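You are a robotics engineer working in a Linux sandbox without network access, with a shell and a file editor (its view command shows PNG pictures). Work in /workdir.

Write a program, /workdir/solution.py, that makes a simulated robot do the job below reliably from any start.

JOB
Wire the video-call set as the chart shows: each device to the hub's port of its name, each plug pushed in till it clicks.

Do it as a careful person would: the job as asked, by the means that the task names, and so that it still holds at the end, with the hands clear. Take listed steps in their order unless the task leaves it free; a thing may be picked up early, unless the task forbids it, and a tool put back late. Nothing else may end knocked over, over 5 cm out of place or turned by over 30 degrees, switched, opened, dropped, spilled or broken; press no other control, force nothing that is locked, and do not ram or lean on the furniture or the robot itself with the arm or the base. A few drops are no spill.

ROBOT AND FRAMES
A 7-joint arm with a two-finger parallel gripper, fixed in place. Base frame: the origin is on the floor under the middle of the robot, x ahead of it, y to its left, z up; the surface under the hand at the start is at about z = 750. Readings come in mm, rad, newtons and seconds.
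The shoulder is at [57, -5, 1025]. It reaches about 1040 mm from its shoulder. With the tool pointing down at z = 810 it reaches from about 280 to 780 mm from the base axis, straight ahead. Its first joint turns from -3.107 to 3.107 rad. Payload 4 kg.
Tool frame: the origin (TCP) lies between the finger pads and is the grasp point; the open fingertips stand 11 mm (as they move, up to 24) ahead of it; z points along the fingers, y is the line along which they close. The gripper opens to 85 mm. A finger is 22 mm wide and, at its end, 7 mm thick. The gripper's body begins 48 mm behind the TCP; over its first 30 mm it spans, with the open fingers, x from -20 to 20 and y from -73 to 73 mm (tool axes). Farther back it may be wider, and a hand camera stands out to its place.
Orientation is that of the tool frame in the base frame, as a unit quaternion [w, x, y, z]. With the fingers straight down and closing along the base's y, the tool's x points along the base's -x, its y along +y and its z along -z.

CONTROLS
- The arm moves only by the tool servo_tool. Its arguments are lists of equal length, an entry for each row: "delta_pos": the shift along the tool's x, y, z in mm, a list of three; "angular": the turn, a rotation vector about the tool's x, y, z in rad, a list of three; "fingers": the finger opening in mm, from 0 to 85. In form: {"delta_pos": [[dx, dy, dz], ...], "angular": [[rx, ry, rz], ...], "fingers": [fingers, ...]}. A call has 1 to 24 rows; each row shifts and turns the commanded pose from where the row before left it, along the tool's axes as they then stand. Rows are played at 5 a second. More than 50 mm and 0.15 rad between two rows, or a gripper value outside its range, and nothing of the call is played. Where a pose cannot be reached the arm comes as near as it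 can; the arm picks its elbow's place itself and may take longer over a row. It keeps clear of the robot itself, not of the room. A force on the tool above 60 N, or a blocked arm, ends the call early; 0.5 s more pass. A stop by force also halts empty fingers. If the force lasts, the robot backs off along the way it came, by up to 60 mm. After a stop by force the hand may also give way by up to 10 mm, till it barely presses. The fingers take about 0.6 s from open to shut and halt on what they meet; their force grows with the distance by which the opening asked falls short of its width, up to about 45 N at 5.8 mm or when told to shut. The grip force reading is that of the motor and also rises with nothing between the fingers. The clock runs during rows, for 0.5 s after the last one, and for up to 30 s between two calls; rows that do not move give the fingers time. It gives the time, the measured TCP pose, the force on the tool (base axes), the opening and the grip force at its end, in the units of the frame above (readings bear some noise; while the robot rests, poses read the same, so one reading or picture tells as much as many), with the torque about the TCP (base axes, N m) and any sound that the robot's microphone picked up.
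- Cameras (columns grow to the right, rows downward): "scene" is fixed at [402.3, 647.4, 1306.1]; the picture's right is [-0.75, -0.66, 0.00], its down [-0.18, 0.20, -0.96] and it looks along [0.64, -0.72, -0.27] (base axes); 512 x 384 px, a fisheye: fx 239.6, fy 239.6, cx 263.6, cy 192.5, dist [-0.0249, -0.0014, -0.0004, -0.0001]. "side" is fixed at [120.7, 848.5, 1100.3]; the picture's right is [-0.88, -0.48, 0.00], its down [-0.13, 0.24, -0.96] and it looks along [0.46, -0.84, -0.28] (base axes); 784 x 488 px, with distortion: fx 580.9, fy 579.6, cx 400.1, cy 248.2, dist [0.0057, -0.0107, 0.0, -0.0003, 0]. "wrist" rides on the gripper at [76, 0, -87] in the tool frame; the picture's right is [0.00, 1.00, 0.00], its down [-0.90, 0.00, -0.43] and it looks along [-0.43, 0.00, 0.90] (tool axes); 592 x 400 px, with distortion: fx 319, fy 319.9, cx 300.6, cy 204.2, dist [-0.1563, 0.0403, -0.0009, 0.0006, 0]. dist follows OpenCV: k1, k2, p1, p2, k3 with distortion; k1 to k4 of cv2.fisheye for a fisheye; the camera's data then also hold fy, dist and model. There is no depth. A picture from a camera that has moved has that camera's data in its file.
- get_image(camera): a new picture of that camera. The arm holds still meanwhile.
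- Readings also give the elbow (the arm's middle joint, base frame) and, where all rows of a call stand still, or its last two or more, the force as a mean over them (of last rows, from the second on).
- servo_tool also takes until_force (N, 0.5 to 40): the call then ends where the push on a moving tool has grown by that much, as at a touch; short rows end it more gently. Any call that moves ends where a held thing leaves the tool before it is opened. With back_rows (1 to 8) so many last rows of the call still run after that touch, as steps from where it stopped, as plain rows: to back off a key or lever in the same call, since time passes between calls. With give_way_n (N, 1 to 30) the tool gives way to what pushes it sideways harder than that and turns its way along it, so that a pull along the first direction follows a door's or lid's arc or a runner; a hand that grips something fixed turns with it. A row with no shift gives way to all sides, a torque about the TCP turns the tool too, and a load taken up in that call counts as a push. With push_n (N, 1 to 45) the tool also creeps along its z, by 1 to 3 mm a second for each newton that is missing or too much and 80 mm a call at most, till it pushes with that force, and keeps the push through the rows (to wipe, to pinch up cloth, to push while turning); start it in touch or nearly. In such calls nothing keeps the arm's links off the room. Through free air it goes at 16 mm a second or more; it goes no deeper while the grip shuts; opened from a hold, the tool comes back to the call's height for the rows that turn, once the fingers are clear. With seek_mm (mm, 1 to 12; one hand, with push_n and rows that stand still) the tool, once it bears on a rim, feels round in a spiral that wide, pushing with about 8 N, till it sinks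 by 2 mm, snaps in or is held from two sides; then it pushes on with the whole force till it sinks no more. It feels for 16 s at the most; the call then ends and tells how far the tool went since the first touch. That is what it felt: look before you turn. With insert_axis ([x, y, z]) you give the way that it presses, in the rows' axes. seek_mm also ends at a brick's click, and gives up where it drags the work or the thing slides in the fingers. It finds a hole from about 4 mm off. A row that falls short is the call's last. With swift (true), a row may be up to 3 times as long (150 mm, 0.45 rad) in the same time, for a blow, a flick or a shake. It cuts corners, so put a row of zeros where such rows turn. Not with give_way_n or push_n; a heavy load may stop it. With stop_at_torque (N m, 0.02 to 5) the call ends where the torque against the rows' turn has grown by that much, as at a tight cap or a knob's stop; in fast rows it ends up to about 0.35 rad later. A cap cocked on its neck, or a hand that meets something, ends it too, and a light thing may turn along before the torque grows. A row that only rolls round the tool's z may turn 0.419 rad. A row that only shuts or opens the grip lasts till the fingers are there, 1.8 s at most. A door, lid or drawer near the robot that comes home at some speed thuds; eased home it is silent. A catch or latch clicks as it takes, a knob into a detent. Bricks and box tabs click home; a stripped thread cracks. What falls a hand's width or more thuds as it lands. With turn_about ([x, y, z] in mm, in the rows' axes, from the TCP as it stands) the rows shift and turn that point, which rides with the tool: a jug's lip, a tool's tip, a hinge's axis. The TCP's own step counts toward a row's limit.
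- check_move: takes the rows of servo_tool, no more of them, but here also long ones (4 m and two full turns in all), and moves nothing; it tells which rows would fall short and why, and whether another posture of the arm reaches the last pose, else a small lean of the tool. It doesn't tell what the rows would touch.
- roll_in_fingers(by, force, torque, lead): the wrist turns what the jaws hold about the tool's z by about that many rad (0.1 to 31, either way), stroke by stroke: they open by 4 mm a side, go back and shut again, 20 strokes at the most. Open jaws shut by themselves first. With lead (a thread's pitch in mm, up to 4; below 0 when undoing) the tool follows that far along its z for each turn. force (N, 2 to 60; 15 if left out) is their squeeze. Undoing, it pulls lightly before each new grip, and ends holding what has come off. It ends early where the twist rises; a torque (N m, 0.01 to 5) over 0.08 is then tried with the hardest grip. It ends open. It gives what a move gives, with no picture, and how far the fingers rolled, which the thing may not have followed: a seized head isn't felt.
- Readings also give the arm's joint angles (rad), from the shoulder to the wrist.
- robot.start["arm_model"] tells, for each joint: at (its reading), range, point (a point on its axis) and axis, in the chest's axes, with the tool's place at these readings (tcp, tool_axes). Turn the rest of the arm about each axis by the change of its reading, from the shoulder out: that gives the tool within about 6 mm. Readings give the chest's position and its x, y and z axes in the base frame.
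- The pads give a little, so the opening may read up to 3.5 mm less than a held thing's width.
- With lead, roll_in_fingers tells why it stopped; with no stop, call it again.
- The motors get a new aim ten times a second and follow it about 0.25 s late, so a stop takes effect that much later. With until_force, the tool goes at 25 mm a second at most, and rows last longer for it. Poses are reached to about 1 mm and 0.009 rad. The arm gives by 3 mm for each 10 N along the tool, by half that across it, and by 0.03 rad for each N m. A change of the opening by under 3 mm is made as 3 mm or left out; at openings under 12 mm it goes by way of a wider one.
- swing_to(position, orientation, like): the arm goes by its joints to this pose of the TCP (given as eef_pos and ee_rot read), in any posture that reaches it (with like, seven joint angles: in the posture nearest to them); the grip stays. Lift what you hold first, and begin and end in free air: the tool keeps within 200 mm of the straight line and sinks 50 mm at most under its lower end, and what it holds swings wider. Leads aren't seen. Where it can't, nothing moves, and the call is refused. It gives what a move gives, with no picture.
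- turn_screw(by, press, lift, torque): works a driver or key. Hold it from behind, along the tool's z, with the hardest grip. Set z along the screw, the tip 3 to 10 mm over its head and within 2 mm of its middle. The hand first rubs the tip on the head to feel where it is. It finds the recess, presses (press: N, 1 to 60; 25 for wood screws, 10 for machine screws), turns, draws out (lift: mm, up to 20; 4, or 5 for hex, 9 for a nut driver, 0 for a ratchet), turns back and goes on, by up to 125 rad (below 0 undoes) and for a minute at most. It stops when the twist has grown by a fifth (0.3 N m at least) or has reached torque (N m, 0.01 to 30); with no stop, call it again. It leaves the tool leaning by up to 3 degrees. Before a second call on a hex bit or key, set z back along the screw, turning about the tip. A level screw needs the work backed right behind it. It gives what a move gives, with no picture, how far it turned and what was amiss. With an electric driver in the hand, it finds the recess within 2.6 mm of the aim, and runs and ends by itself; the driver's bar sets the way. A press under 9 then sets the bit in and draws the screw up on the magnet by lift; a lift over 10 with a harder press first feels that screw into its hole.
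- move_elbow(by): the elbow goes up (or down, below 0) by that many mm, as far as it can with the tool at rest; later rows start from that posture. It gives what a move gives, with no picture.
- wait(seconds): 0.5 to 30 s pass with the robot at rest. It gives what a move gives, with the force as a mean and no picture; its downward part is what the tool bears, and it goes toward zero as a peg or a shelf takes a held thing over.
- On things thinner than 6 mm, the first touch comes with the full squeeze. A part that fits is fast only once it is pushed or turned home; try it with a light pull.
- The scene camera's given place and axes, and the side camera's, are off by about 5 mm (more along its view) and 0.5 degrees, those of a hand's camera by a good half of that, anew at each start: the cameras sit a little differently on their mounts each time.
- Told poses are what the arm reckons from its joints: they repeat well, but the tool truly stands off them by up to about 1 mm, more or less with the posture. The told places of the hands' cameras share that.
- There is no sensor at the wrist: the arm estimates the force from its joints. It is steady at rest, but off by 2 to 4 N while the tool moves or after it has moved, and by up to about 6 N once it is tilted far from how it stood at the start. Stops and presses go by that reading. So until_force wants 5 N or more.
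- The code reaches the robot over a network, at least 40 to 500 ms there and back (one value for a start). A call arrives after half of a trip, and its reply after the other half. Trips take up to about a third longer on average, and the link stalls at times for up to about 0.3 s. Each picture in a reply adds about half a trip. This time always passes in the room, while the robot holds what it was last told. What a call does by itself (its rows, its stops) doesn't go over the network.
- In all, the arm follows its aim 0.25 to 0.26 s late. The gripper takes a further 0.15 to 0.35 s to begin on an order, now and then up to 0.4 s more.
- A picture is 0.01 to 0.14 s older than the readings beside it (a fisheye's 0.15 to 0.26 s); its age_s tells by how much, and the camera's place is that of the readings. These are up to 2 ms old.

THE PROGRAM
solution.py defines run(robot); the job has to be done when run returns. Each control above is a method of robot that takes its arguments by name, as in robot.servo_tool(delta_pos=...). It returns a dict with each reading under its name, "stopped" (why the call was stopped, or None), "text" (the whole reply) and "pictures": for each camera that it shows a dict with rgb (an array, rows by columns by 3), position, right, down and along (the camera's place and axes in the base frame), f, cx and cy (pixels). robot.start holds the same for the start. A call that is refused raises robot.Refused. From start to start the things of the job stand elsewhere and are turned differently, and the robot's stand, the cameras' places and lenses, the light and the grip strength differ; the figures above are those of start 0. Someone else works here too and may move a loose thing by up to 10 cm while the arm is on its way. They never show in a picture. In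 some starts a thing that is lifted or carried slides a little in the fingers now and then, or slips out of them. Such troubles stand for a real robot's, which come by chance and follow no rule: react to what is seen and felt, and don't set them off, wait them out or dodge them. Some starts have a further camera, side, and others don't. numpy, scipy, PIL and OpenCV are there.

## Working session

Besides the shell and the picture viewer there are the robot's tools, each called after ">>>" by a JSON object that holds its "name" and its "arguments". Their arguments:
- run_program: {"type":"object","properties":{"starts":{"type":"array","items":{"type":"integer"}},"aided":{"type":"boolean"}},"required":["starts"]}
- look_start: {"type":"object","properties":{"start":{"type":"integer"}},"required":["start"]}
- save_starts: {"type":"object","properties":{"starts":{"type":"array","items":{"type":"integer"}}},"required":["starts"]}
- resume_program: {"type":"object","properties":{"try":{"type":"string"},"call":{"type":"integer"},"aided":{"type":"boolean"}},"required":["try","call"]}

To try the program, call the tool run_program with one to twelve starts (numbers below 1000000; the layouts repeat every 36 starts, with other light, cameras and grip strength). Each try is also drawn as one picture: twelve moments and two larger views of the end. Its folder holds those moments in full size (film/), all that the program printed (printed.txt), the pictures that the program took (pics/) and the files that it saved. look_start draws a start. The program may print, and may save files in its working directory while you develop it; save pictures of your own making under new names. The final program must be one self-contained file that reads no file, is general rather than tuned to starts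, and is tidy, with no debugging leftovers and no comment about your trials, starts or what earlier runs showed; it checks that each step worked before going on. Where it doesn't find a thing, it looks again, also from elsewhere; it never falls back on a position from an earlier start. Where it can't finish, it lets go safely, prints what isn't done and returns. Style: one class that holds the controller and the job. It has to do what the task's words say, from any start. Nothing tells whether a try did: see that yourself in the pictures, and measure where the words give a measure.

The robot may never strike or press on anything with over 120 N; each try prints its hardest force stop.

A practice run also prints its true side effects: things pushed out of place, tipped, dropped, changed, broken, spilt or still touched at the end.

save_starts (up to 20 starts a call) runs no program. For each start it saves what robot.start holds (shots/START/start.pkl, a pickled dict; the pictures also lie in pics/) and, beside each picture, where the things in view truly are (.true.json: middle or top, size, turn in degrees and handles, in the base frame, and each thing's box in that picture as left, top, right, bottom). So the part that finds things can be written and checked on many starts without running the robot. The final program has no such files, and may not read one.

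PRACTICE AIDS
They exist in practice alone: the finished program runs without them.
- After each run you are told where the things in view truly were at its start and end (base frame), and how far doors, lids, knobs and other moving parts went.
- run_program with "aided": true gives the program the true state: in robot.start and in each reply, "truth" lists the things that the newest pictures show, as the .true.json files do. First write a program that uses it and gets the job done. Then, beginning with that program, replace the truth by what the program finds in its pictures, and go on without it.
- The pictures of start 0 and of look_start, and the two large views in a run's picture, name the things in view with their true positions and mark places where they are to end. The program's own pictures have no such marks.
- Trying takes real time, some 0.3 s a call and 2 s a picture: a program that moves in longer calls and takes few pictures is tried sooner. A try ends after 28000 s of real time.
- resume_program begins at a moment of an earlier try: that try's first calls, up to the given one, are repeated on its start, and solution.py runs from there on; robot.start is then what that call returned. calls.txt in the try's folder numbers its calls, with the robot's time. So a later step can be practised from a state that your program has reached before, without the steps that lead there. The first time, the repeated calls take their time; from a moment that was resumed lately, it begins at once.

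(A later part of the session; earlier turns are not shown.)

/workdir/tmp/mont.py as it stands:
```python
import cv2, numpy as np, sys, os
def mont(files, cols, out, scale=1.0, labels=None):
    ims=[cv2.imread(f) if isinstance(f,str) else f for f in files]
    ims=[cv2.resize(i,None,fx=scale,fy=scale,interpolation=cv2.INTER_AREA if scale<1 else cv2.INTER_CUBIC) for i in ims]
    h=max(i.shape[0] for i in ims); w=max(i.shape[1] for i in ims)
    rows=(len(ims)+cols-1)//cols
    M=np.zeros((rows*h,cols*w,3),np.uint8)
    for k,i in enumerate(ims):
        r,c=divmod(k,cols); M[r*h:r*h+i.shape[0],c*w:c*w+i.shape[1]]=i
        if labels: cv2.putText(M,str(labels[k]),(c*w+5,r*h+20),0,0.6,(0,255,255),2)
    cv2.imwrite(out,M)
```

>>> {"name": "run_program", "arguments": {"starts": [61002,61005,61008,61011,61014,61017,61020,61023,61027,61031]}}

```text
start 61002: the program ran to its end; ended at 1292 s after 618 calls; force stops 0; side effects: none; picture: runs/053_start61002/film.png
truly, at the start (base frame, mm): red lead middle [350.0, -66.0, 752.0]; red plug middle [438.0, -11.0, 756.0], turned -74.0 degrees; red plug middle [453.0, -65.0, 756.0], turned -74.0 degrees; blue lead middle [367.0, 78.0, 753.0]; blue plug middle [466.0, 108.0, 756.0], turned -89.0 degrees; blue plug middle [467.0, 52.0, 756.0], turned -89.0 degrees; yellow lead middle [305.0, 345.0, 751.0]; yellow plug middle [401.0, 378.0, 755.0], turned -87.0 degrees; yellow plug middle [404.0, 322.0, 755.0], turned -87.0 degrees; green lead middle [321.0, -313.0, 752.0]; green plug middle [420.0, -292.0, 755.0], turned -94.0 degrees; green plug middle [416.0, -348.0, 755.0], turned -94.0 degrees; blue lead middle [370.0, -191.0, 753.0]; blue plug middle [473.0, -183.0, 756.0], turned -101.0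 degrees; blue plug middle [462.0, -238.0, 756.0], turned -101.0 degrees; white lead middle [345.0, 200.0, 752.0]
truly, at the end (base frame, mm): red lead middle [464.0, 228.0, 772.0]; red plug middle [549.0, 345.0, 786.0], turned -90.0 degrees; red plug middle [548.0, 110.0, 786.0], turned -91.0 degrees; blue lead middle [459.0, 167.0, 765.0]; blue plug middle [548.0, 264.0, 786.0], turned -89.0 degrees; blue plug middle [548.0, 67.0, 786.0], turned -92.0 degrees; yellow lead middle [455.0, 102.0, 767.0]; yellow plug middle [546.0, 184.0, 786.0], turned -89.0 degrees; yellow plug middle [546.0, 22.0, 786.0], turned -91.0 degrees; green lead middle [454.0, -102.0, 771.0]; green plug middle [546.0, -185.0, 786.0], turned 89.0 degrees; green plug middle [546.0, -23.0, 786.0], turned 92.0 degrees; blue lead middle [459.0, -164.0, 765.0]; blue plug middle [548.0, -67.0, 786.0], turned -89.0 degrees; blue plug middle [548.0, -265.0, 786.0], turned -92.0 degrees; white lead middle [464.0, -230.0, 769.0]
All six leads are wired.
home 12 rounds 29 drops 4

start 61005: the program ran to its end; ended at 970 s after 519 calls; force stops 0; side effects: none; picture: runs/053_start61005/film.png
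truly, at the start (base frame, mm): red lead middle [429.0, 80.0, 753.0]; red plug middle [533.0, 73.0, 756.0], turned -109.0 degrees; red plug middle [514.0, 20.0, 756.0], turned -109.0 degrees; blue lead middle [442.0, 225.0, 753.0]; blue plug middle [545.0, 222.0, 756.0], turned -107.0 degrees; blue plug middle [528.0, 169.0, 756.0], turned -107.0 degrees; yellow lead middle [462.0, 499.0, 752.0]; yellow plug middle [559.0, 528.0, 755.0], turned -90.0 degrees; yellow plug middle [560.0, 472.0, 755.0], turned -90.0 degrees; green lead middle [356.0, -264.0, 750.0]; green plug middle [434.0, -200.0, 755.0], turned -67.0 degrees; green plug middle [456.0, -251.0, 755.0], turned -67.0 degrees; blue lead middle [383.0, -93.0, 752.0]; blue plug middle [475.0, -47.0, 756.0], turned -79.0 degrees; blue plug middle [485.0, -102.0, 756.0], turned -79.0 degrees; white lead middle [435.0, 344.0, 753.0]
truly, at the end (base frame, mm): red lead middle [515.0, 328.0, 770.0]; red plug middle [599.0, 445.0, 786.0], turned -89.0 degrees; red plug middle [599.0, 210.0, 786.0], turned -91.0 degrees; blue lead middle [509.0, 265.0, 766.0]; blue plug middle [598.0, 364.0, 786.0], turned -88.0 degrees; blue plug middle [598.0, 166.0, 786.0], turned -91.0 degrees; yellow lead middle [503.0, 204.0, 776.0]; yellow plug middle [596.0, 122.0, 786.0], turned 90.0 degrees; yellow plug middle [596.0, 285.0, 787.0], turned 89.0 degrees; green lead middle [504.0, -4.0, 768.0]; green plug middle [596.0, 78.0, 786.0], turned -89.0 degrees; green plug middle [596.0, -85.0, 786.0], turned -91.0 degrees; blue lead middle [509.0, -66.0, 766.0]; blue plug middle [598.0, 34.0, 786.0], turned -90.0 degrees; blue plug middle [598.0, -165.0, 786.0], turned -91.0 degrees; white lead middle [515.0, -127.0,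 774.0]
All six leads are wired.
home 12 rounds 24 drops 4

start 61008: the program ran to its end; ended at 849 s after 443 calls; force stops 0; side effects: call panel lead a on the floor; call panel lead b on the floor; picture: runs/053_start61008/film.png
truly, at the start (base frame, mm): red lead middle [524.0, -18.0, 754.0]; red plug middle [586.0, 68.0, 756.0], turned -51.0 degrees; red plug middle [617.0, 21.0, 756.0], turned -51.0 degrees; blue lead middle [559.0, 177.0, 754.0]; blue plug middle [662.0, 181.0, 756.0], turned -103.0 degrees; blue plug middle [649.0, 127.0, 756.0], turned -103.0 degrees; yellow lead middle [541.0, 517.0, 752.0]; yellow plug middle [637.0, 485.0, 755.0], turned -125.0 degrees; yellow plug middle [605.0, 439.0, 755.0], turned -125.0 degrees; green lead middle [437.0, -216.0, 748.0]; green plug middle [538.0, -213.0, 755.0], turned -104.0 degrees; green plug middle [524.0, -267.0, 755.0], turned -104.0 degrees; blue lead middle [542.0, -79.0, 754.0]; blue plug middle [645.0, -95.0, 756.0], turned -114.0 degrees; blue plug middle [620.0, -146.0, 756.0], turned -116.0 degrees; white lead middle [526.0, 239.0, 753.0]
truly, at the end (base frame, mm): red lead middle [615.0, 327.0, 777.0]; red plug middle [698.0, 210.0, 786.0], turned 90.0 degrees; red plug middle [699.0, 445.0, 786.0], turned 90.0 degrees; blue lead middle [607.0, 259.0, 769.0]; blue plug middle [698.0, 364.0, 786.0], turned -88.0 degrees; blue plug middle [698.0, 166.0, 786.0], turned -91.0 degrees; yellow lead middle [604.0, 204.0, 769.0]; yellow plug middle [697.0, 284.0, 786.0], turned -90.0 degrees; yellow plug middle [696.0, 122.0, 786.0], turned -92.0 degrees; green lead middle [378.0, -19.0, 3.0]; green plug middle [246.0, -50.0, 5.0], turned 85.0 degrees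; green plug middle [364.0, 119.0, 5.0], turned 20.0 degrees; blue lead middle [733.0, -105.0, 829.0]; blue plug middle [663.0, -78.0, 768.0], turned -86.0 degrees; blue plug middle [647.0, -138.0, 766.0], turned -82.0 degrees; white lead middle [616.0, -127.0, 774.0]
Not done or not checked: PANEL, MIC 2.
home 8 rounds 27 drops 4

start 61011: the program ran to its end; ended at 1228 s after 649 calls; force stops 0; side effects: none; picture: runs/053_start61011/film.png
truly, at the start (base frame, mm): red lead middle [411.0, 48.0, 753.0]; red plug middle [512.0, 70.0, 756.0], turned -93.0 degrees; red plug middle [509.0, 14.0, 756.0], turned -93.0 degrees; blue lead middle [383.0, 219.0, 753.0]; blue plug middle [484.0, 241.0, 756.0], turned -94.0 degrees; blue plug middle [480.0, 185.0, 756.0], turned -94.0 degrees; yellow lead middle [330.0, 411.0, 754.0]; yellow plug middle [417.0, 465.0, 755.0], turned -75.0 degrees; yellow plug middle [431.0, 409.0, 756.0], turned -74.0 degrees; green lead middle [370.0, -207.0, 753.0]; green plug middle [474.0, -215.0, 756.0], turned -108.0 degrees; green plug middle [450.0, -263.0, 755.0], turned -109.0 degrees; blue lead middle [380.0, -155.0, 754.0]; blue plug middle [451.0, -87.0, 756.0], turned -65.0 degrees; blue plug middle [485.0, -131.0, 756.0], turned -62.0 degrees; white lead middle [372.0, 343.0, 753.0]
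truly, at the end (base frame, mm): red lead middle [466.0, 327.0, 775.0]; red plug middle [549.0, 210.0, 786.0], turned 89.0 degrees; red plug middle [549.0, 445.0, 786.0], turned 91.0 degrees; blue lead middle [458.0, 265.0, 766.0]; blue plug middle [548.0, 364.0, 786.0], turned -88.0 degrees; blue plug middle [548.0, 167.0, 786.0], turned -93.0 degrees; yellow lead middle [454.0, 203.0, 767.0]; yellow plug middle [546.0, 284.0, 786.0], turned -89.0 degrees; yellow plug middle [546.0, 122.0, 786.0], turned -92.0 degrees; green lead middle [454.0, -2.0, 768.0]; green plug middle [546.0, 77.0, 786.0], turned -90.0 degrees; green plug middle [546.0, -84.0, 786.0], turned -92.0 degrees; blue lead middle [459.0, -64.0, 771.0]; blue plug middle [548.0, -164.0, 786.0], turned 88.0 degrees; blue plug middle [548.0, 33.0, 786.0], turned 91.0 degrees; white lead middle [464.0, -128.0, 773.0]
All six leads are wired.
home 12 rounds 29 drops 4

start 61014: the program ran to its end; ended at 2726 s after 1785 calls; force stops 0; side effects: none; picture: runs/053_start61014/film.png
truly, at the start (base frame, mm): red lead middle [541.0, -18.0, 755.0]; red plug middle [634.0, 15.0, 757.0], turned -88.0 degrees; red plug middle [647.0, -43.0, 757.0], turned -89.0 degrees; blue lead middle [541.0, 45.0, 754.0]; blue plug middle [614.0, 115.0, 756.0], turned -61.0 degrees; blue plug middle [643.0, 68.0, 756.0], turned -62.0 degrees; yellow lead middle [564.0, 481.0, 752.0]; yellow plug middle [664.0, 470.0, 755.0], turned -112.0 degrees; yellow plug middle [643.0, 419.0, 755.0], turned -112.0 degrees; green lead middle [548.0, -345.0, 752.0]; green plug middle [636.0, -295.0, 755.0], turned -77.0 degrees; green plug middle [649.0, -349.0, 755.0], turned -77.0 degrees; blue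 lead middle [548.0, -85.0, 753.0]; blue plug middle [645.0, -121.0, 756.0], turned -125.0 degrees; blue plug middle [612.0, -166.0, 756.0], turned -125.0 degrees; white lead middle [538.0, 327.0, 753.0]
truly, at the end (base frame, mm): red lead middle [614.0, 277.0, 765.0]; red plug middle [698.0, 395.0, 786.0], turned -89.0 degrees; red plug middle [694.0, 160.0, 785.0], turned -90.0 degrees; blue lead middle [607.0, 218.0, 780.0]; blue plug middle [698.0, 116.0, 786.0], turned 90.0 degrees; blue plug middle [698.0, 315.0, 786.0], turned 90.0 degrees; yellow lead middle [603.0, 156.0, 768.0]; yellow plug middle [696.0, 235.0, 787.0], turned -90.0 degrees; yellow plug middle [695.0, 73.0, 786.0], turned -93.0 degrees; green lead middle [603.0, -52.0, 767.0]; green plug middle [696.0, 27.0, 786.0], turned -88.0 degrees; green plug middle [696.0, -134.0, 786.0], turned -92.0 degrees; blue lead middle [609.0, -112.0, 766.0]; blue plug middle [698.0, -16.0, 786.0], turned -89.0 degrees; blue plug middle [698.0, -215.0, 786.0], turned -91.0 degrees; white lead middle [614.0, -178.0, 772.0]
lution.py", line 1650, in wire
    self.checkpoint(row)
    ~~~~~~~~~~~~~~~^^^^^
  File "solution.py", line 1694, in checkpoint
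    raise RuntimeError("too many rounds")
RuntimeError: too many rounds

home 12 rounds 61 drops 4

start 61017: the program ran to its end; ended at 2511 s after 1091 calls; force stops 0; side effects: none; picture: runs/053_start61017/film.png
truly, at the start (base frame, mm): red lead middle [481.0, -12.0, 753.0]; red plug middle [567.0, 46.0, 756.0], turned -72.0 degrees; red plug middle [584.0, -7.0, 756.0], turned -72.0 degrees; blue lead middle [499.0, 151.0, 753.0]; blue plug middle [597.0, 183.0, 756.0], turned -88.0 degrees; blue plug middle [599.0, 127.0, 756.0], turned -88.0 degrees; yellow lead middle [516.0, 503.0, 752.0]; yellow plug middle [615.0, 485.0, 755.0], turned -117.0 degrees; yellow plug middle [590.0, 435.0, 755.0], turned -117.0 degrees; green lead middle [469.0, -333.0, 752.0]; green plug middle [538.0, -259.0, 755.0], turned -60.0 degrees; green plug middle [567.0, -308.0, 755.0], turned -60.0 degrees; blue lead middle [512.0, -54.0, 754.0]; blue plug middle [607.0, -95.0, 756.0], turned -130.0 degrees; blue plug middle [571.0, -139.0, 756.0], turned -128.0 degrees; white lead middle [434.0, 311.0, 752.0]
truly, at the end (base frame, mm): red lead middle [566.0, 328.0, 766.0]; red plug middle [649.0, 445.0, 786.0], turned -89.0 degrees; red plug middle [648.0, 210.0, 786.0], turned -91.0 degrees; blue lead middle [497.0, 209.0, 777.0]; blue plug middle [495.0, 243.0, 759.0], turned -71.0 degrees; blue plug middle [647.0, 167.0, 786.0], turned 87.0 degrees; yellow lead middle [548.0, 206.0, 762.0]; yellow plug middle [646.0, 285.0, 786.0], turned -89.0 degrees; yellow plug middle [638.0, 128.0, 757.0], turned -88.0 degrees; green lead middle [552.0, -6.0, 771.0]; green plug middle [645.0, 76.0, 785.0], turned -85.0 degrees; green plug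 middle [646.0, -84.0, 786.0], turned -92.0 degrees; blue lead middle [557.0, -67.0, 773.0]; blue plug middle [648.0, 33.0, 786.0], turned -88.0 degrees; blue plug middle [648.0, -164.0, 786.0], turned -92.0 degrees; white lead middle [564.0, -128.0, 773.0]
lution.py", line 1650, in wire
    self.checkpoint(row)
    ~~~~~~~~~~~~~~~^^^^^
  File "solution.py", line 1694, in checkpoint
    raise RuntimeError("too many rounds")
RuntimeError: too many rounds

home 11 rounds 61 drops 4

start 61020: the program ran to its end; ended at 963 s after 486 calls; force stops 0; side effects: none; picture: runs/053_start61020/film.png
truly, at the start (base frame, mm): red lead middle [506.0, -22.0, 753.0]; red plug middle [588.0, 42.0, 756.0], turned -68.0 degrees; red plug middle [609.0, -10.0, 756.0], turned -68.0 degrees; blue lead middle [508.0, 245.0, 753.0]; blue plug middle [611.0, 232.0, 756.0], turned -113.0 degrees; blue plug middle [589.0, 180.0, 756.0], turned -113.0 degrees; yellow lead middle [454.0, 449.0, 752.0]; yellow plug middle [552.0, 473.0, 755.0], turned -92.0 degrees; yellow plug middle [550.0, 417.0, 755.0], turned -92.0 degrees; green lead middle [495.0, -236.0, 752.0]; green plug middle [597.0, -240.0, 755.0], turned -108.0 degrees; green plug middle [578.0, -293.0, 755.0], turned -109.0 degrees; blue lead middle [485.0, -189.0, 755.0]; blue plug middle [541.0, -108.0, 756.0], turned -54.0 degrees; blue plug middle [582.0, -142.0, 757.0], turned -50.0 degrees; white lead middle [409.0, 308.0, 751.0]
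truly, at the end (base frame, mm): red lead middle [564.0, 328.0, 772.0]; red plug middle [649.0, 445.0, 786.0], turned -90.0 degrees; red plug middle [649.0, 210.0, 786.0], turned -91.0 degrees; blue lead middle [559.0, 265.0, 766.0]; blue plug middle [649.0, 365.0, 786.0], turned -90.0 degrees; blue plug middle [649.0, 166.0, 786.0], turned -90.0 degrees; yellow lead middle [554.0, 204.0, 767.0]; yellow plug middle [646.0, 285.0, 786.0], turned -89.0 degrees; yellow plug middle [646.0, 122.0, 786.0], turned -92.0 degrees; green lead middle [554.0, -3.0, 767.0]; green plug middle [646.0, 78.0, 786.0], turned -89.0 degrees; green plug middle [646.0, -85.0, 786.0], turned -91.0 degrees; blue lead middle [559.0, -66.0, 766.0]; blue plug middle [648.0, 33.0, 786.0], turned -89.0 degrees; blue plug middle [648.0, -165.0, 786.0], turned -91.0 degrees; white lead middle [567.0, -128.0, 777.0]
All six leads are wired.
home 12 rounds 23 drops 4

start 61023: the program ran to its end; ended at 1008 s after 529 calls; force stops 0; side effects: none; picture: runs/053_start61023/film.png
truly, at the start (base frame, mm): red lead middle [378.0, -45.0, 753.0]; red plug middle [479.0, -66.0, 756.0], turned -117.0 degrees; red plug middle [454.0, -115.0, 756.0], turned -117.0 degrees; blue lead middle [348.0, 53.0, 754.0]; blue plug middle [454.0, 69.0, 756.0], turned -93.0 degrees; blue plug middle [441.0, 13.0, 757.0], turned -98.0 degrees; yellow lead middle [354.0, 350.0, 752.0]; yellow plug middle [455.0, 353.0, 755.0], turned -104.0 degrees; yellow plug middle [441.0, 298.0, 755.0], turned -104.0 degrees; green lead middle [408.0, -292.0, 753.0]; green plug middle [509.0, -300.0, 755.0], turned -111.0 degrees; green plug middle [490.0, -356.0, 755.0], turned -110.0 degrees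; blue lead middle [396.0, -223.0, 754.0]; blue plug middle [483.0, -168.0, 756.0], turned -70.0 degrees; blue plug middle [500.0, -222.0, 756.0], turned -78.0 degrees; white lead middle [385.0, 251.0, 753.0]
truly, at the end (base frame, mm): red lead middle [465.0, 228.0, 769.0]; red plug middle [549.0, 345.0, 786.0], turned -89.0 degrees; red plug middle [549.0, 110.0, 786.0], turned -91.0 degrees; blue lead middle [459.0, 166.0, 766.0]; blue plug middle [549.0, 265.0, 786.0], turned -89.0 degrees; blue plug middle [548.0, 66.0, 786.0], turned -92.0 degrees; yellow lead middle [454.0, 103.0, 768.0]; yellow plug middle [546.0, 185.0, 787.0], turned -89.0 degrees; yellow plug middle [546.0, 22.0, 786.0], turned -91.0 degrees; green lead middle [454.0, -103.0, 766.0]; green plug middle [546.0, -23.0, 786.0], turned -89.0 degrees; green plug middle [545.0, -184.0, 786.0], turned -92.0 degrees; blue lead middle [460.0, -162.0, 775.0]; blue plug middle [548.0, -265.0, 786.0], turned 89.0 degrees; blue plug middle [548.0, -66.0, 786.0], turned 90.0 degrees; white lead middle [463.0, -231.0, 771.0]
All six leads are wired.
home 12 rounds 24 drops 4

start 61027: the program ran to its end; ended at 864 s after 481 calls; force stops 0; side effects: none; picture: runs/053_start61027/film.png
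truly, at the start (base frame, mm): red lead middle [418.0, 51.0, 753.0]; red plug middle [521.0, 35.0, 756.0], turned -114.0 degrees; red plug middle [497.0, -16.0, 756.0], turned -114.0 degrees; blue lead middle [461.0, 185.0, 753.0]; blue plug middle [564.0, 188.0, 756.0], turned -104.0 degrees; blue plug middle [551.0, 134.0, 756.0], turned -104.0 degrees; yellow lead middle [404.0, 417.0, 752.0]; yellow plug middle [504.0, 434.0, 755.0], turned -96.0 degrees; yellow plug middle [498.0, 379.0, 755.0], turned -96.0 degrees; green lead middle [384.0, -250.0, 752.0]; green plug middle [485.0, -256.0, 755.0], turned -110.0 degrees; green plug middle [467.0, -309.0, 755.0], turned -110.0 degrees; blue lead middle [453.0, -218.0, 757.0]; blue plug middle [531.0, -155.0, 756.0], turned -62.0 degrees; blue plug middle [557.0, -205.0, 756.0], turned -62.0 degrees; white lead middle [458.0, 326.0, 754.0]
truly, at the end (base frame, mm): red lead middle [515.0, 277.0, 772.0]; red plug middle [599.0, 395.0, 786.0], turned -90.0 degrees; red plug middle [599.0, 160.0, 786.0], turned -90.0 degrees; blue lead middle [509.0, 216.0, 766.0]; blue plug middle [599.0, 314.0, 786.0], turned -90.0 degrees; blue plug middle [598.0, 116.0, 786.0], turned -91.0 degrees; yellow lead middle [504.0, 153.0, 767.0]; yellow plug middle [596.0, 234.0, 786.0], turned -89.0 degrees; yellow plug middle [596.0, 72.0, 786.0], turned -91.0 degrees; green lead middle [503.0, -54.0, 771.0]; green plug middle [596.0, 27.0, 786.0], turned -89.0 degrees; green plug middle [596.0, -135.0, 786.0], turned -90.0 degrees; blue lead middle [509.0, -113.0, 768.0]; blue plug middle [598.0, -17.0, 786.0], turned -90.0 degrees; blue plug middle [598.0, -215.0, 786.0], turned -91.0 degrees; white lead middle [512.0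, -179.0, 772.0]
All six leads are wired.
home 12 rounds 20 drops 2

start 61031: the program ran to its end; ended at 1341 s after 586 calls; force stops 0; side effects: none; picture: runs/053_start61031/film.png
truly, at the start (base frame, mm): red lead middle [420.0, 146.0, 754.0]; red plug middle [513.0, 175.0, 756.0], turned -91.0 degrees; red plug middle [528.0, 109.0, 756.0], turned -98.0 degrees; blue lead middle [453.0, 257.0, 753.0]; blue plug middle [559.0, 274.0, 756.0], turned -93.0 degrees; blue plug middle [545.0, 222.0, 756.0], turned -95.0 degrees; yellow lead middle [459.0, 518.0, 752.0]; yellow plug middle [534.0, 586.0, 755.0], turned -64.0 degrees; yellow plug middle [559.0, 536.0, 755.0], turned -64.0 degrees; green lead middle [371.0, -113.0, 752.0]; green plug middle [472.0, -107.0, 755.0], turned -103.0 degrees; green plug middle [460.0, -162.0, 755.0], turned -103.0 degrees; blue lead middle [384.0, 50.0, 752.0]; blue plug middle [488.0, 51.0, 756.0], turned -105.0 degrees; blue plug middle [473.0, -3.0, 756.0], turned -105.0 degrees; white lead middle [427.0, 382.0, 753.0]
truly, at the end (base frame, mm): red lead middle [515.0, 428.0, 771.0]; red plug middle [599.0, 545.0, 786.0], turned -89.0 degrees; red plug middle [599.0, 310.0, 786.0], turned -91.0 degrees; blue lead middle [509.0, 366.0, 765.0]; blue plug middle [598.0, 465.0, 786.0], turned -90.0 degrees; blue plug middle [598.0, 266.0, 786.0], turned -91.0 degrees; yellow lead middle [504.0, 302.0, 766.0]; yellow plug middle [596.0, 385.0, 786.0], turned -89.0 degrees; yellow plug middle [596.0, 222.0, 786.0], turned -91.0 degrees; green lead middle [504.0, 96.0, 770.0]; green plug middle [596.0, 15.0, 786.0], turned 89.0 degrees; green plug middle [596.0, 178.0, 786.0], turned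 90.0 degrees; blue lead middle [509.0, 35.0, 766.0]; blue plug middle [598.0, 134.0, 786.0], turned -89.0 degrees; blue plug middle [598.0, -65.0, 786.0], turned -91.0 degrees; white lead middle [516.0, -28.0, 774.0]
All six leads are wired.
home 12 rounds 27 drops 4
```

```bash
cd /workdir/runs && L=053_start61014/log.txt; grep -E "DROP|SETBACK" $L | cut -c1-90 | head -9; grep -c SETBACK $L; grep -n "seat red 110" $L | head -4; n=$(grep -n "seat red 110" $L | head -1 | cut -d: -f1); sed -n "$((n-12)),$((n+1))p" $L | cut -c1-150; echo ...; n=$(grep -n "seat red 110" $L | sed -n 2p | cut -d: -f1); sed -n "$((n)),$((n+24))p" $L | cut -c1-260
```

```text
[173 #100] SETBACK the red plug doesn't click 
[258 #155] SETBACK the red plug doesn't click 
[287 #173] DROP line_up [-145.  212.] 86
[289 #174] SETBACK test drop 
[613 #355] DROP shift_lead [-218.  283.] 128
[615 #356] SETBACK test drop 
[768 #437] DROP shift_lead [-114.   12.] 194
[769 #438] SETBACK test drop 
[840 #468] DROP line_up [-114.   15.] 35
39
33:[128 #67] seat red 110.0 4.0 0.92
37:[145 #79] seat red 110.0 4.0 0.92
41:[160 #90] seat red 110.0 4.1 0.92
45:[173 #100] seat red 110.0 4.1 0.92
[110 #53] probe 0 1.1 tip [4.4 1.3 0.2] F [-5.6  0.1  1.3]
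[111 #54]   push [6.  0.  1.2] tip [8.4 1.4 0.2] F [-9.7 -0.8  1. ] rot [-0.    -0.006 -0.   ] 11.9 []
[112 #55]   push [10.  -0.1  2.1] tip [ 9.2  1.5 -0.4] F [-13.6   0.4   3.1] rot [-0.003 -0.011 -0.003] 11.9 []
[114 #56]   push [14.  -0.   3.2] tip [10.   1.4 -0.6] F [-18.4  -0.    3.3] rot [-0.003 -0.006  0.003] 11.9 []
[115 #57]   push [18.  -0.   4.3] tip [10.5  1.6 -1.1] F [-22.4  -1.7   3.4] rot [-0.    -0.008 -0.   ] 11.9 []
[117 #58]   push [22.  -0.2  5.4] tip [10.7  1.5 -1.8] F [-25.1  -0.6   3.9] rot [-0.005 -0.015 -0.006] 11.9 []
[118 #59]   push [26.  -0.3  6.6] tip [10.9  1.5 -2.1] F [-25.2  -1.    5.2] rot [ 0.002 -0.015 -0.001] 11.9 []
[119 #60]   push [30.  -0.4  8. ] tip [12.5  1.4 -2.3] F [-26.   -1.5   4.9] rot [ 0.002 -0.011  0.001] 11.9 []
[121 #61]   push [34.  -0.6  9.3] tip [13.7  1.4 -2.4] F [-26.4  -0.7   8.3] rot [-0.001 -0.011  0.002] 11.9 []
[122 #62]   push [38.  -0.7 11. ] tip [14.   1.5 -2.9] F [-26.4  -1.3   9.4] rot [-0.    -0.021 -0.   ] 11.9 []
[124 #63]    STOP 'stopped in row 4: the arm was blocked; the commanded pose is now the measured one' eef_pos: [682.9, 160.4, 805.2] / contact_force: 
[124 #63]   push [42.  -0.9 12.8] tip [14.2  1.1 -2.4] F [-26.5  -0.2   9.3] rot [ 0.003 -0.017  0.003] 11.9 []
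[128 #67] seat red 110.0 4.0 0.92
[136 #72] sleeve 1.0 6.5 [-0.   0.3  0.2]
...
[145 #79] seat red 110.0 4.0 0.92
[151 #83] sleeve 1.0 6.5 [ 0.1 -0.  -0. ]
[153 #84]   push [ 6.  -0.   1.1] tip [ 7.6  0.  -0.5] F [-11.7   0.3   1.1] rot [-0.001 -0.004 -0.003] 6.5 []
[154 #85]   push [10.   0.   1.9] tip [ 7.6  0.  -0.9] F [-19.3   0.1   2.4] rot [-0.004 -0.01  -0.006] 6.5 []
[160 #90] seat red 110.0 4.1 0.92
[165 #93] sleeve 1.0 6.5 [-0.4  0.2  0.3]
[166 #94]   push [6.  0.  1.1] tip [ 7.6  0.  -0.7] F [-12.    0.9   2.3] rot [-0.002 -0.003 -0.001] 6.5 []
[168 #95]   push [10.   0.1  2.1] tip [ 7.6  0.2 -1.1] F [-19.3   0.3   3. ] rot [-0.003 -0.009 -0.004] 6.5 []
[173 #100] seat red 110.0 4.1 0.92
[173 #100] SETBACK the red plug doesn't click 
[176 #102] checkpoint [110.0]
[185 #110] joints [-0.719, 0.476, -0.129, 1.33, -0.089, 1.136, 0.641]
[185 #110] scene [('red', [([-92.0, 202.0], 0.5, 1.2)], 69, ['SPEAKER'], 110.0), ('blue', [([-68.0, -171.0], -0.6, 1.2), ([-100.0, -218.0], -0.6, 1.2)], 68, ['MIC 1', 'MIC 2'], None), ('blue', [([-78.0, 50.0], 1.5, 1.2), ([-52.0, 6.0], 0.8, 1.1)], 67, ['MIC 1'
[185 #110] steps [(1.5, 'tug', 'red', 'SPEAKER'), (2.9, 'carry', 'blue', 'MIC 2'), (4.4, 'plug', 'blue', 'MIC 2'), (4.6, 'plug', 'blue', 'MIC 2'), (6.3, 'carry', 'blue', 'MIC 1'), (8.0, 'drag', 'red', None), (9.0, 'carry', 'green', 'PANEL')]
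[194 #112] pinch red [-126.  182.] shift [ 0.2 -0.5] 0.94
[199 #115] pinched 2.7 42.5 [0.22 0.01 4.24]
[204 #117] carried 2.7 [ 0.94 -1.83  1.25]
[208 #120] checkpoint [110.0]
[216 #123] seat red 110.0 4.1 0.92
[216 #124] seat red 110.0 4.2 0.92
[222 #128] sleeve 1.0 6.5 [-0.1  0.3  0.2]
[224 #129]   push [6.  0.  1.1] tip [ 7.5 -0.4 -0.5] F [-9.7  0.7  1.4] rot [-0.    -0.006 -0.004] 6.5 []
[225 #130]   push [10.   0.1  2. ] tip [ 7.5 -0.4 -0.7] F [-16.6  -0.3   2.4] rot [-0.006 -0.006 -0.001] 6.5 []
[231 #135] seat red 110.0 4.3 0.92
[236 #138] sleeve 1.0 6.5 [ 0.1 -0.4  0.2]
```

```bash
cd /workdir/runs && L=053_start61017/log.txt; grep -E "DROP|SETBACK|steps|seat" $L | sed -E "s/array//g; s/\), \(/ | /g; s/'//g" | cut -c1-95 | awk -F'[#\\]]' '$2>200' | head -64; echo; L=053_start61008/log.txt; grep -E "DROP|SETBACK|steps" $L | sed -E "s/array//g; s/\), \(/ | /g; s/'//g" | cut -c1-75 | head -24
```

```text
[500 #212] seat red 345.0 0.5 0.92
[505 #215] steps [(0.0, plug, red, SPEAKER | 1.2, tug, red, SPEAKER | 3.2, plug, red, SPEAKER |
[537 #232] seat red 110.0 0.8 0.92
[552 #241] steps [(4.6, carry, green, PANEL | 9.7, carry, yellow, CAMERA | 10.9, draw, blue, No
[573 #247] DROP shift_lead [-214. -424.] 164
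[575 #248] SETBACK test drop 
[589 #257] steps [(6.7, carry, green, PANEL | 9.7, carry, yellow, CAMERA | 10.9, draw, blue, No
[614 #263] DROP shift_lead [-224. -435.] 159
[616 #264] SETBACK test drop 
[630 #273] steps [(8.9, carry, green, PANEL | 9.7, carry, yellow, CAMERA | 10.9, draw, blue, No
[689 #287] steps [(4.3, plug, green, PANEL | 9.4, plug, green, PANEL | 9.6, carry, green, PANEL
[725 #307] seat green -185.0 0.2 0.92
[738 #311] steps [(0.0, plug, green, PANEL | 1.4, tug, green, PANEL | 4.3, plug, green, PANEL |
[772 #328] seat green -22.0 1.4 0.92
[787 #337] steps [(10.6, carry, yellow, CAMERA | 10.9, draw, blue, None | 11.0, draw, blue, Non
[840 #351] steps [(8.4, plug, yellow, CAMERA | 8.6, plug, yellow, CAMERA | 13.0, carry, yellow,
[840 #351] SETBACK there is no good way to go on from this view 
[856 #360] steps [(8.3, plug, yellow, CAMERA | 8.6, plug, yellow, CAMERA | 10.7, draw, blue, No
[896 #380] seat yellow 185.0 0.2 0.93
[900 #383] steps [(0.0, plug, yellow, CAMERA | 1.5, tug, yellow, CAMERA | 4.4, plug, yellow, CA
[933 #400] seat yellow 22.0 1.2 0.93
[948 #409] steps [(10.7, draw, blue, None | 10.8, draw, blue, None | 10.9, draw, blue, None | 1
[970 #416] SETBACK the arm was held up on its way 
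[994 #428] steps [(8.0, carry, blue, MIC 1 | 11.4, tug, blue, None | 12.2, draw, blue, None | 1
[1003 #431] SETBACK the arm was held up on its way 
[1018 #441] steps [(11.4, tug, blue, None | 12.2, draw, blue, None | 12.5, draw, blue, None | 1
[1069 #461] steps [(7.5, plug, blue, MIC 1 | 8.1, carry, blue, MIC 1 | 10.5, draw, blue, None |
[1105 #480] seat blue 66.0 0.1 0.9
[1118 #484] steps [(1.5, tug, blue, MIC 1 | 8.2, drag, blue, None)]
[1161 #498] steps [(3.0, tug, blue, MIC 1 | 8.1, drag, blue, None)]
[1179 #504] SETBACK the arm was held up on its way 
[1210 #518] steps [(4.7, tug, blue, MIC 1 | 8.1, drag, blue, None)]
[1293 #540] seat blue 66.0 0.9 0.78
[1298 #543] steps []
[1298 #543] SETBACK there is no good way to go on from this view 
[1312 #552] steps []
[1312 #552] SETBACK there is no good way to go on from this view 
[1327 #561] steps []
[1327 #561] SETBACK there is no good way to go on from this view 
[1352 #571] steps []
[1352 #571] SETBACK there is no good way to go on from this view 
[1360 #574] seat blue 66.0 0.9 0.91
[1374 #583] steps [(6.3, tug, blue, MIC 1 | 8.1, drag, blue, None)]
[1413 #596] steps [(5.1, plug, blue, MIC 1 | 8.0, tug, blue, MIC 1 | 8.2, drag, blue, None)]
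[1429 #602] SETBACK the blue plug isnt gripped by its sides 
[1453 #614] steps [(6.6, plug, blue, MIC 1 | 9.3, drag, blue, None | 9.9, tug, blue, MIC 1)]
[1468 #620] SETBACK the blue plug isnt gripped by its sides 
[1493 #632] steps [(8.1, plug, blue, MIC 1 | 9.3, drag, blue, None | 9.8, tug, blue, MIC 1)]
[1509 #638] SETBACK the blue plug isnt gripped by its sides 
[1525 #644] seat blue 66.0 1.0 0.93
[1540 #653] steps [(9.3, drag, blue, None | 9.6, plug, blue, MIC 1 | 9.8, tug, blue, MIC 1)]
[1584 #672] steps [(8.2, tug, blue, MIC 1 | 9.5, drag, blue, None)]
[1601 #677] SETBACK the blue cable isnt between the fingers, or not alone 
[1630 #689] steps [(9.5, drag, blue, None | 9.7, tug, blue, MIC 1)]
[1676 #708] steps [(4.5, plug, blue, MIC 1 | 9.4, plug, blue, MIC 1)]
[1701 #717] SETBACK the blue plug isnt gripped by its sides 
[1721 #722] seat blue 66.0 1.0 0.93
[1735 #731] steps [(11.3, plug, blue, MIC 1 | 11.8, drag, blue, None | 12.0, tug, blue, MIC 1)]
[1746 #735] SETBACK the blue plug isnt where it was 
[1771 #746] steps [(11.8, drag, blue, None | 12.0, tug, blue, MIC 1 | 12.8, plug, blue, MIC 1)]
[1784 #751] SETBACK the blue cable isnt between the fingers, or not alone 
[1806 #762] steps [(10.3, tug, blue, MIC 1 | 13.0, plug, blue, MIC 1 | 14.6, drag, blue, None)]
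[1847 #776] steps [(7.5, plug, blue, MIC 1 | 10.8, tug, blue, MIC 1 | 12.2, plug, blue, MIC 1 |
[1874 #785] SETBACK the blue plug isnt gripped by its sides 

[48 #29] steps [(3.5, carry, blue, MIC 2 | 4.8, plug, blue, MIC 2 | 5.2, pl
[81 #37] DROP shift_lead [ -77. -225.] 220
[82 #38] SETBACK test drop 
[94 #47] steps [(7.1, plug, blue, MIC 1 | 7.2, carry, blue, MIC 1 | 7.8, ca
[132 #69] steps [(0.0, plug, blue, MIC 1 | 1.4, tug, blue, MIC 1 | 4.0, plu
[176 #98] steps [(3.8, carry, red, SPEAKER | 4.0, carry, yellow, CAMERA | 9
[206 #105] DROP shift_lead [-141.   58.] 256
[208 #106] SETBACK test drop 
[219 #115] steps [(6.0, carry, green, PANEL | 6.9, carry, white, POWER | 8.
[246 #121] DROP shift_lead [-179. -340.] 234
[248 #122] SETBACK test drop 
[259 #131] steps [(6.6, carry, white, POWER | 8.6, carry, yellow, CAMERA | 
[281 #137] DROP shift_lead [-185.  147.] 212
[283 #138] SETBACK test drop 
[293 #147] steps [(8.3, carry, white, POWER | 10.6, draw, red, None | 11.2,
[343 #161] steps [(7.8, plug, white, POWER | 8.1, plug, white, POWER | 12.0
[378 #184] steps [(0.0, plug, white, POWER | 1.2, tug, white, POWER | 4.1, 
[421 #212] steps [(8.5, carry, yellow, CAMERA | 10.6, draw, red, None | 11.
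[470 #225] steps [(5.8, plug, yellow, CAMERA | 5.9, plug, yellow, CAMERA | 
[505 #248] steps [(0.0, plug, yellow, CAMERA | 1.7, tug, yellow, CAMERA | 3
[555 #276] steps [(6.5, carry, red, SPEAKER | 11.0, tug, red, None | 13.0, 
[607 #290] steps [(4.2, plug, red, SPEAKER | 5.9, carry, red, SPEAKER | 10.
[639 #312] steps [(0.0, plug, red, SPEAKER | 1.6, tug, red, SPEAKER | 3.2, 
[680 #340] steps []
```

```bash
cd /workdir/tmp && python3 -c "
from off import *
import cv2
ims=[]
for r,cs in (('053_start61017',[241,409,428,461,518,583,596,708]),('053_start61008',[47,115,131,147])):
    for c in cs:
        im=cv2.imread(f'/workdir/runs/{r}/plan_{c:04d}.png')[:330,20:920].copy()
        cv2.putText(im,f'{r[-5:]} #{c}',(5,320),0,0.9,(0,255,255),2); ims.append(cv2.resize(im,None,fx=0.58,fy=0.58,interpolation=cv2.INTER_AREA))
cv2.imwrite('a.png',np.vstack([np.hstack(ims[i:i+3]) for i in range(0,12,3)]))
"; grep -B3 "held up" ../runs/053_start61017/log.txt | head -14 | cut -c1-200
```

```text
[960 #413] take blue [-126.   88.] 3.03 moved [0. 0.] 1.27 share 0.91
[960 #413] 3d blue [-0.598, 0.174, 1.745, 0.117, 0.136, -0.007] 0.91 0.136
[965 #415] gap 14.8 40.0 [ 2.5  -0.21  0.01] [-0.492 -0.067  0.229 -0.001  0.008 -0.001] [ 0.  0. -0. -0. -0.  0.]
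[970 #416] SETBACK the arm was held up on its way 
--
[994 #428] scene [('blue', [([-138.0, 130.0], 3.0, 1.2), ([-172.0, 121.0], 2.6, 0.9)], 69, ['MIC 1'], None)]
[994 #428] steps [(8.0, 'carry', 'blue', 'MIC 1'), (11.4, 'tug', 'blue', None), (12.2, 'draw', 'blue', None), (12.5, 'draw', 'blue', None), (13.5, 'drag', 'blue', None)]
[1000 #430] pinch blue [-64.  45.] shift [0.1 0.5] 0.91
[1003 #431] SETBACK the arm was held up on its way 
--
[1161 #498] steps [(3.0, 'tug', 'blue', 'MIC 1'), (8.1, 'drag', 'blue', None)]
[1168 #500] pinch blue [-139.   84.] shift [0.5 0.2] 0.84
[1174 #503] pinched 3.6 40.6 [ 1.82 -1.32  3.26]
[1179 #504] SETBACK the arm was held up on its way 
```

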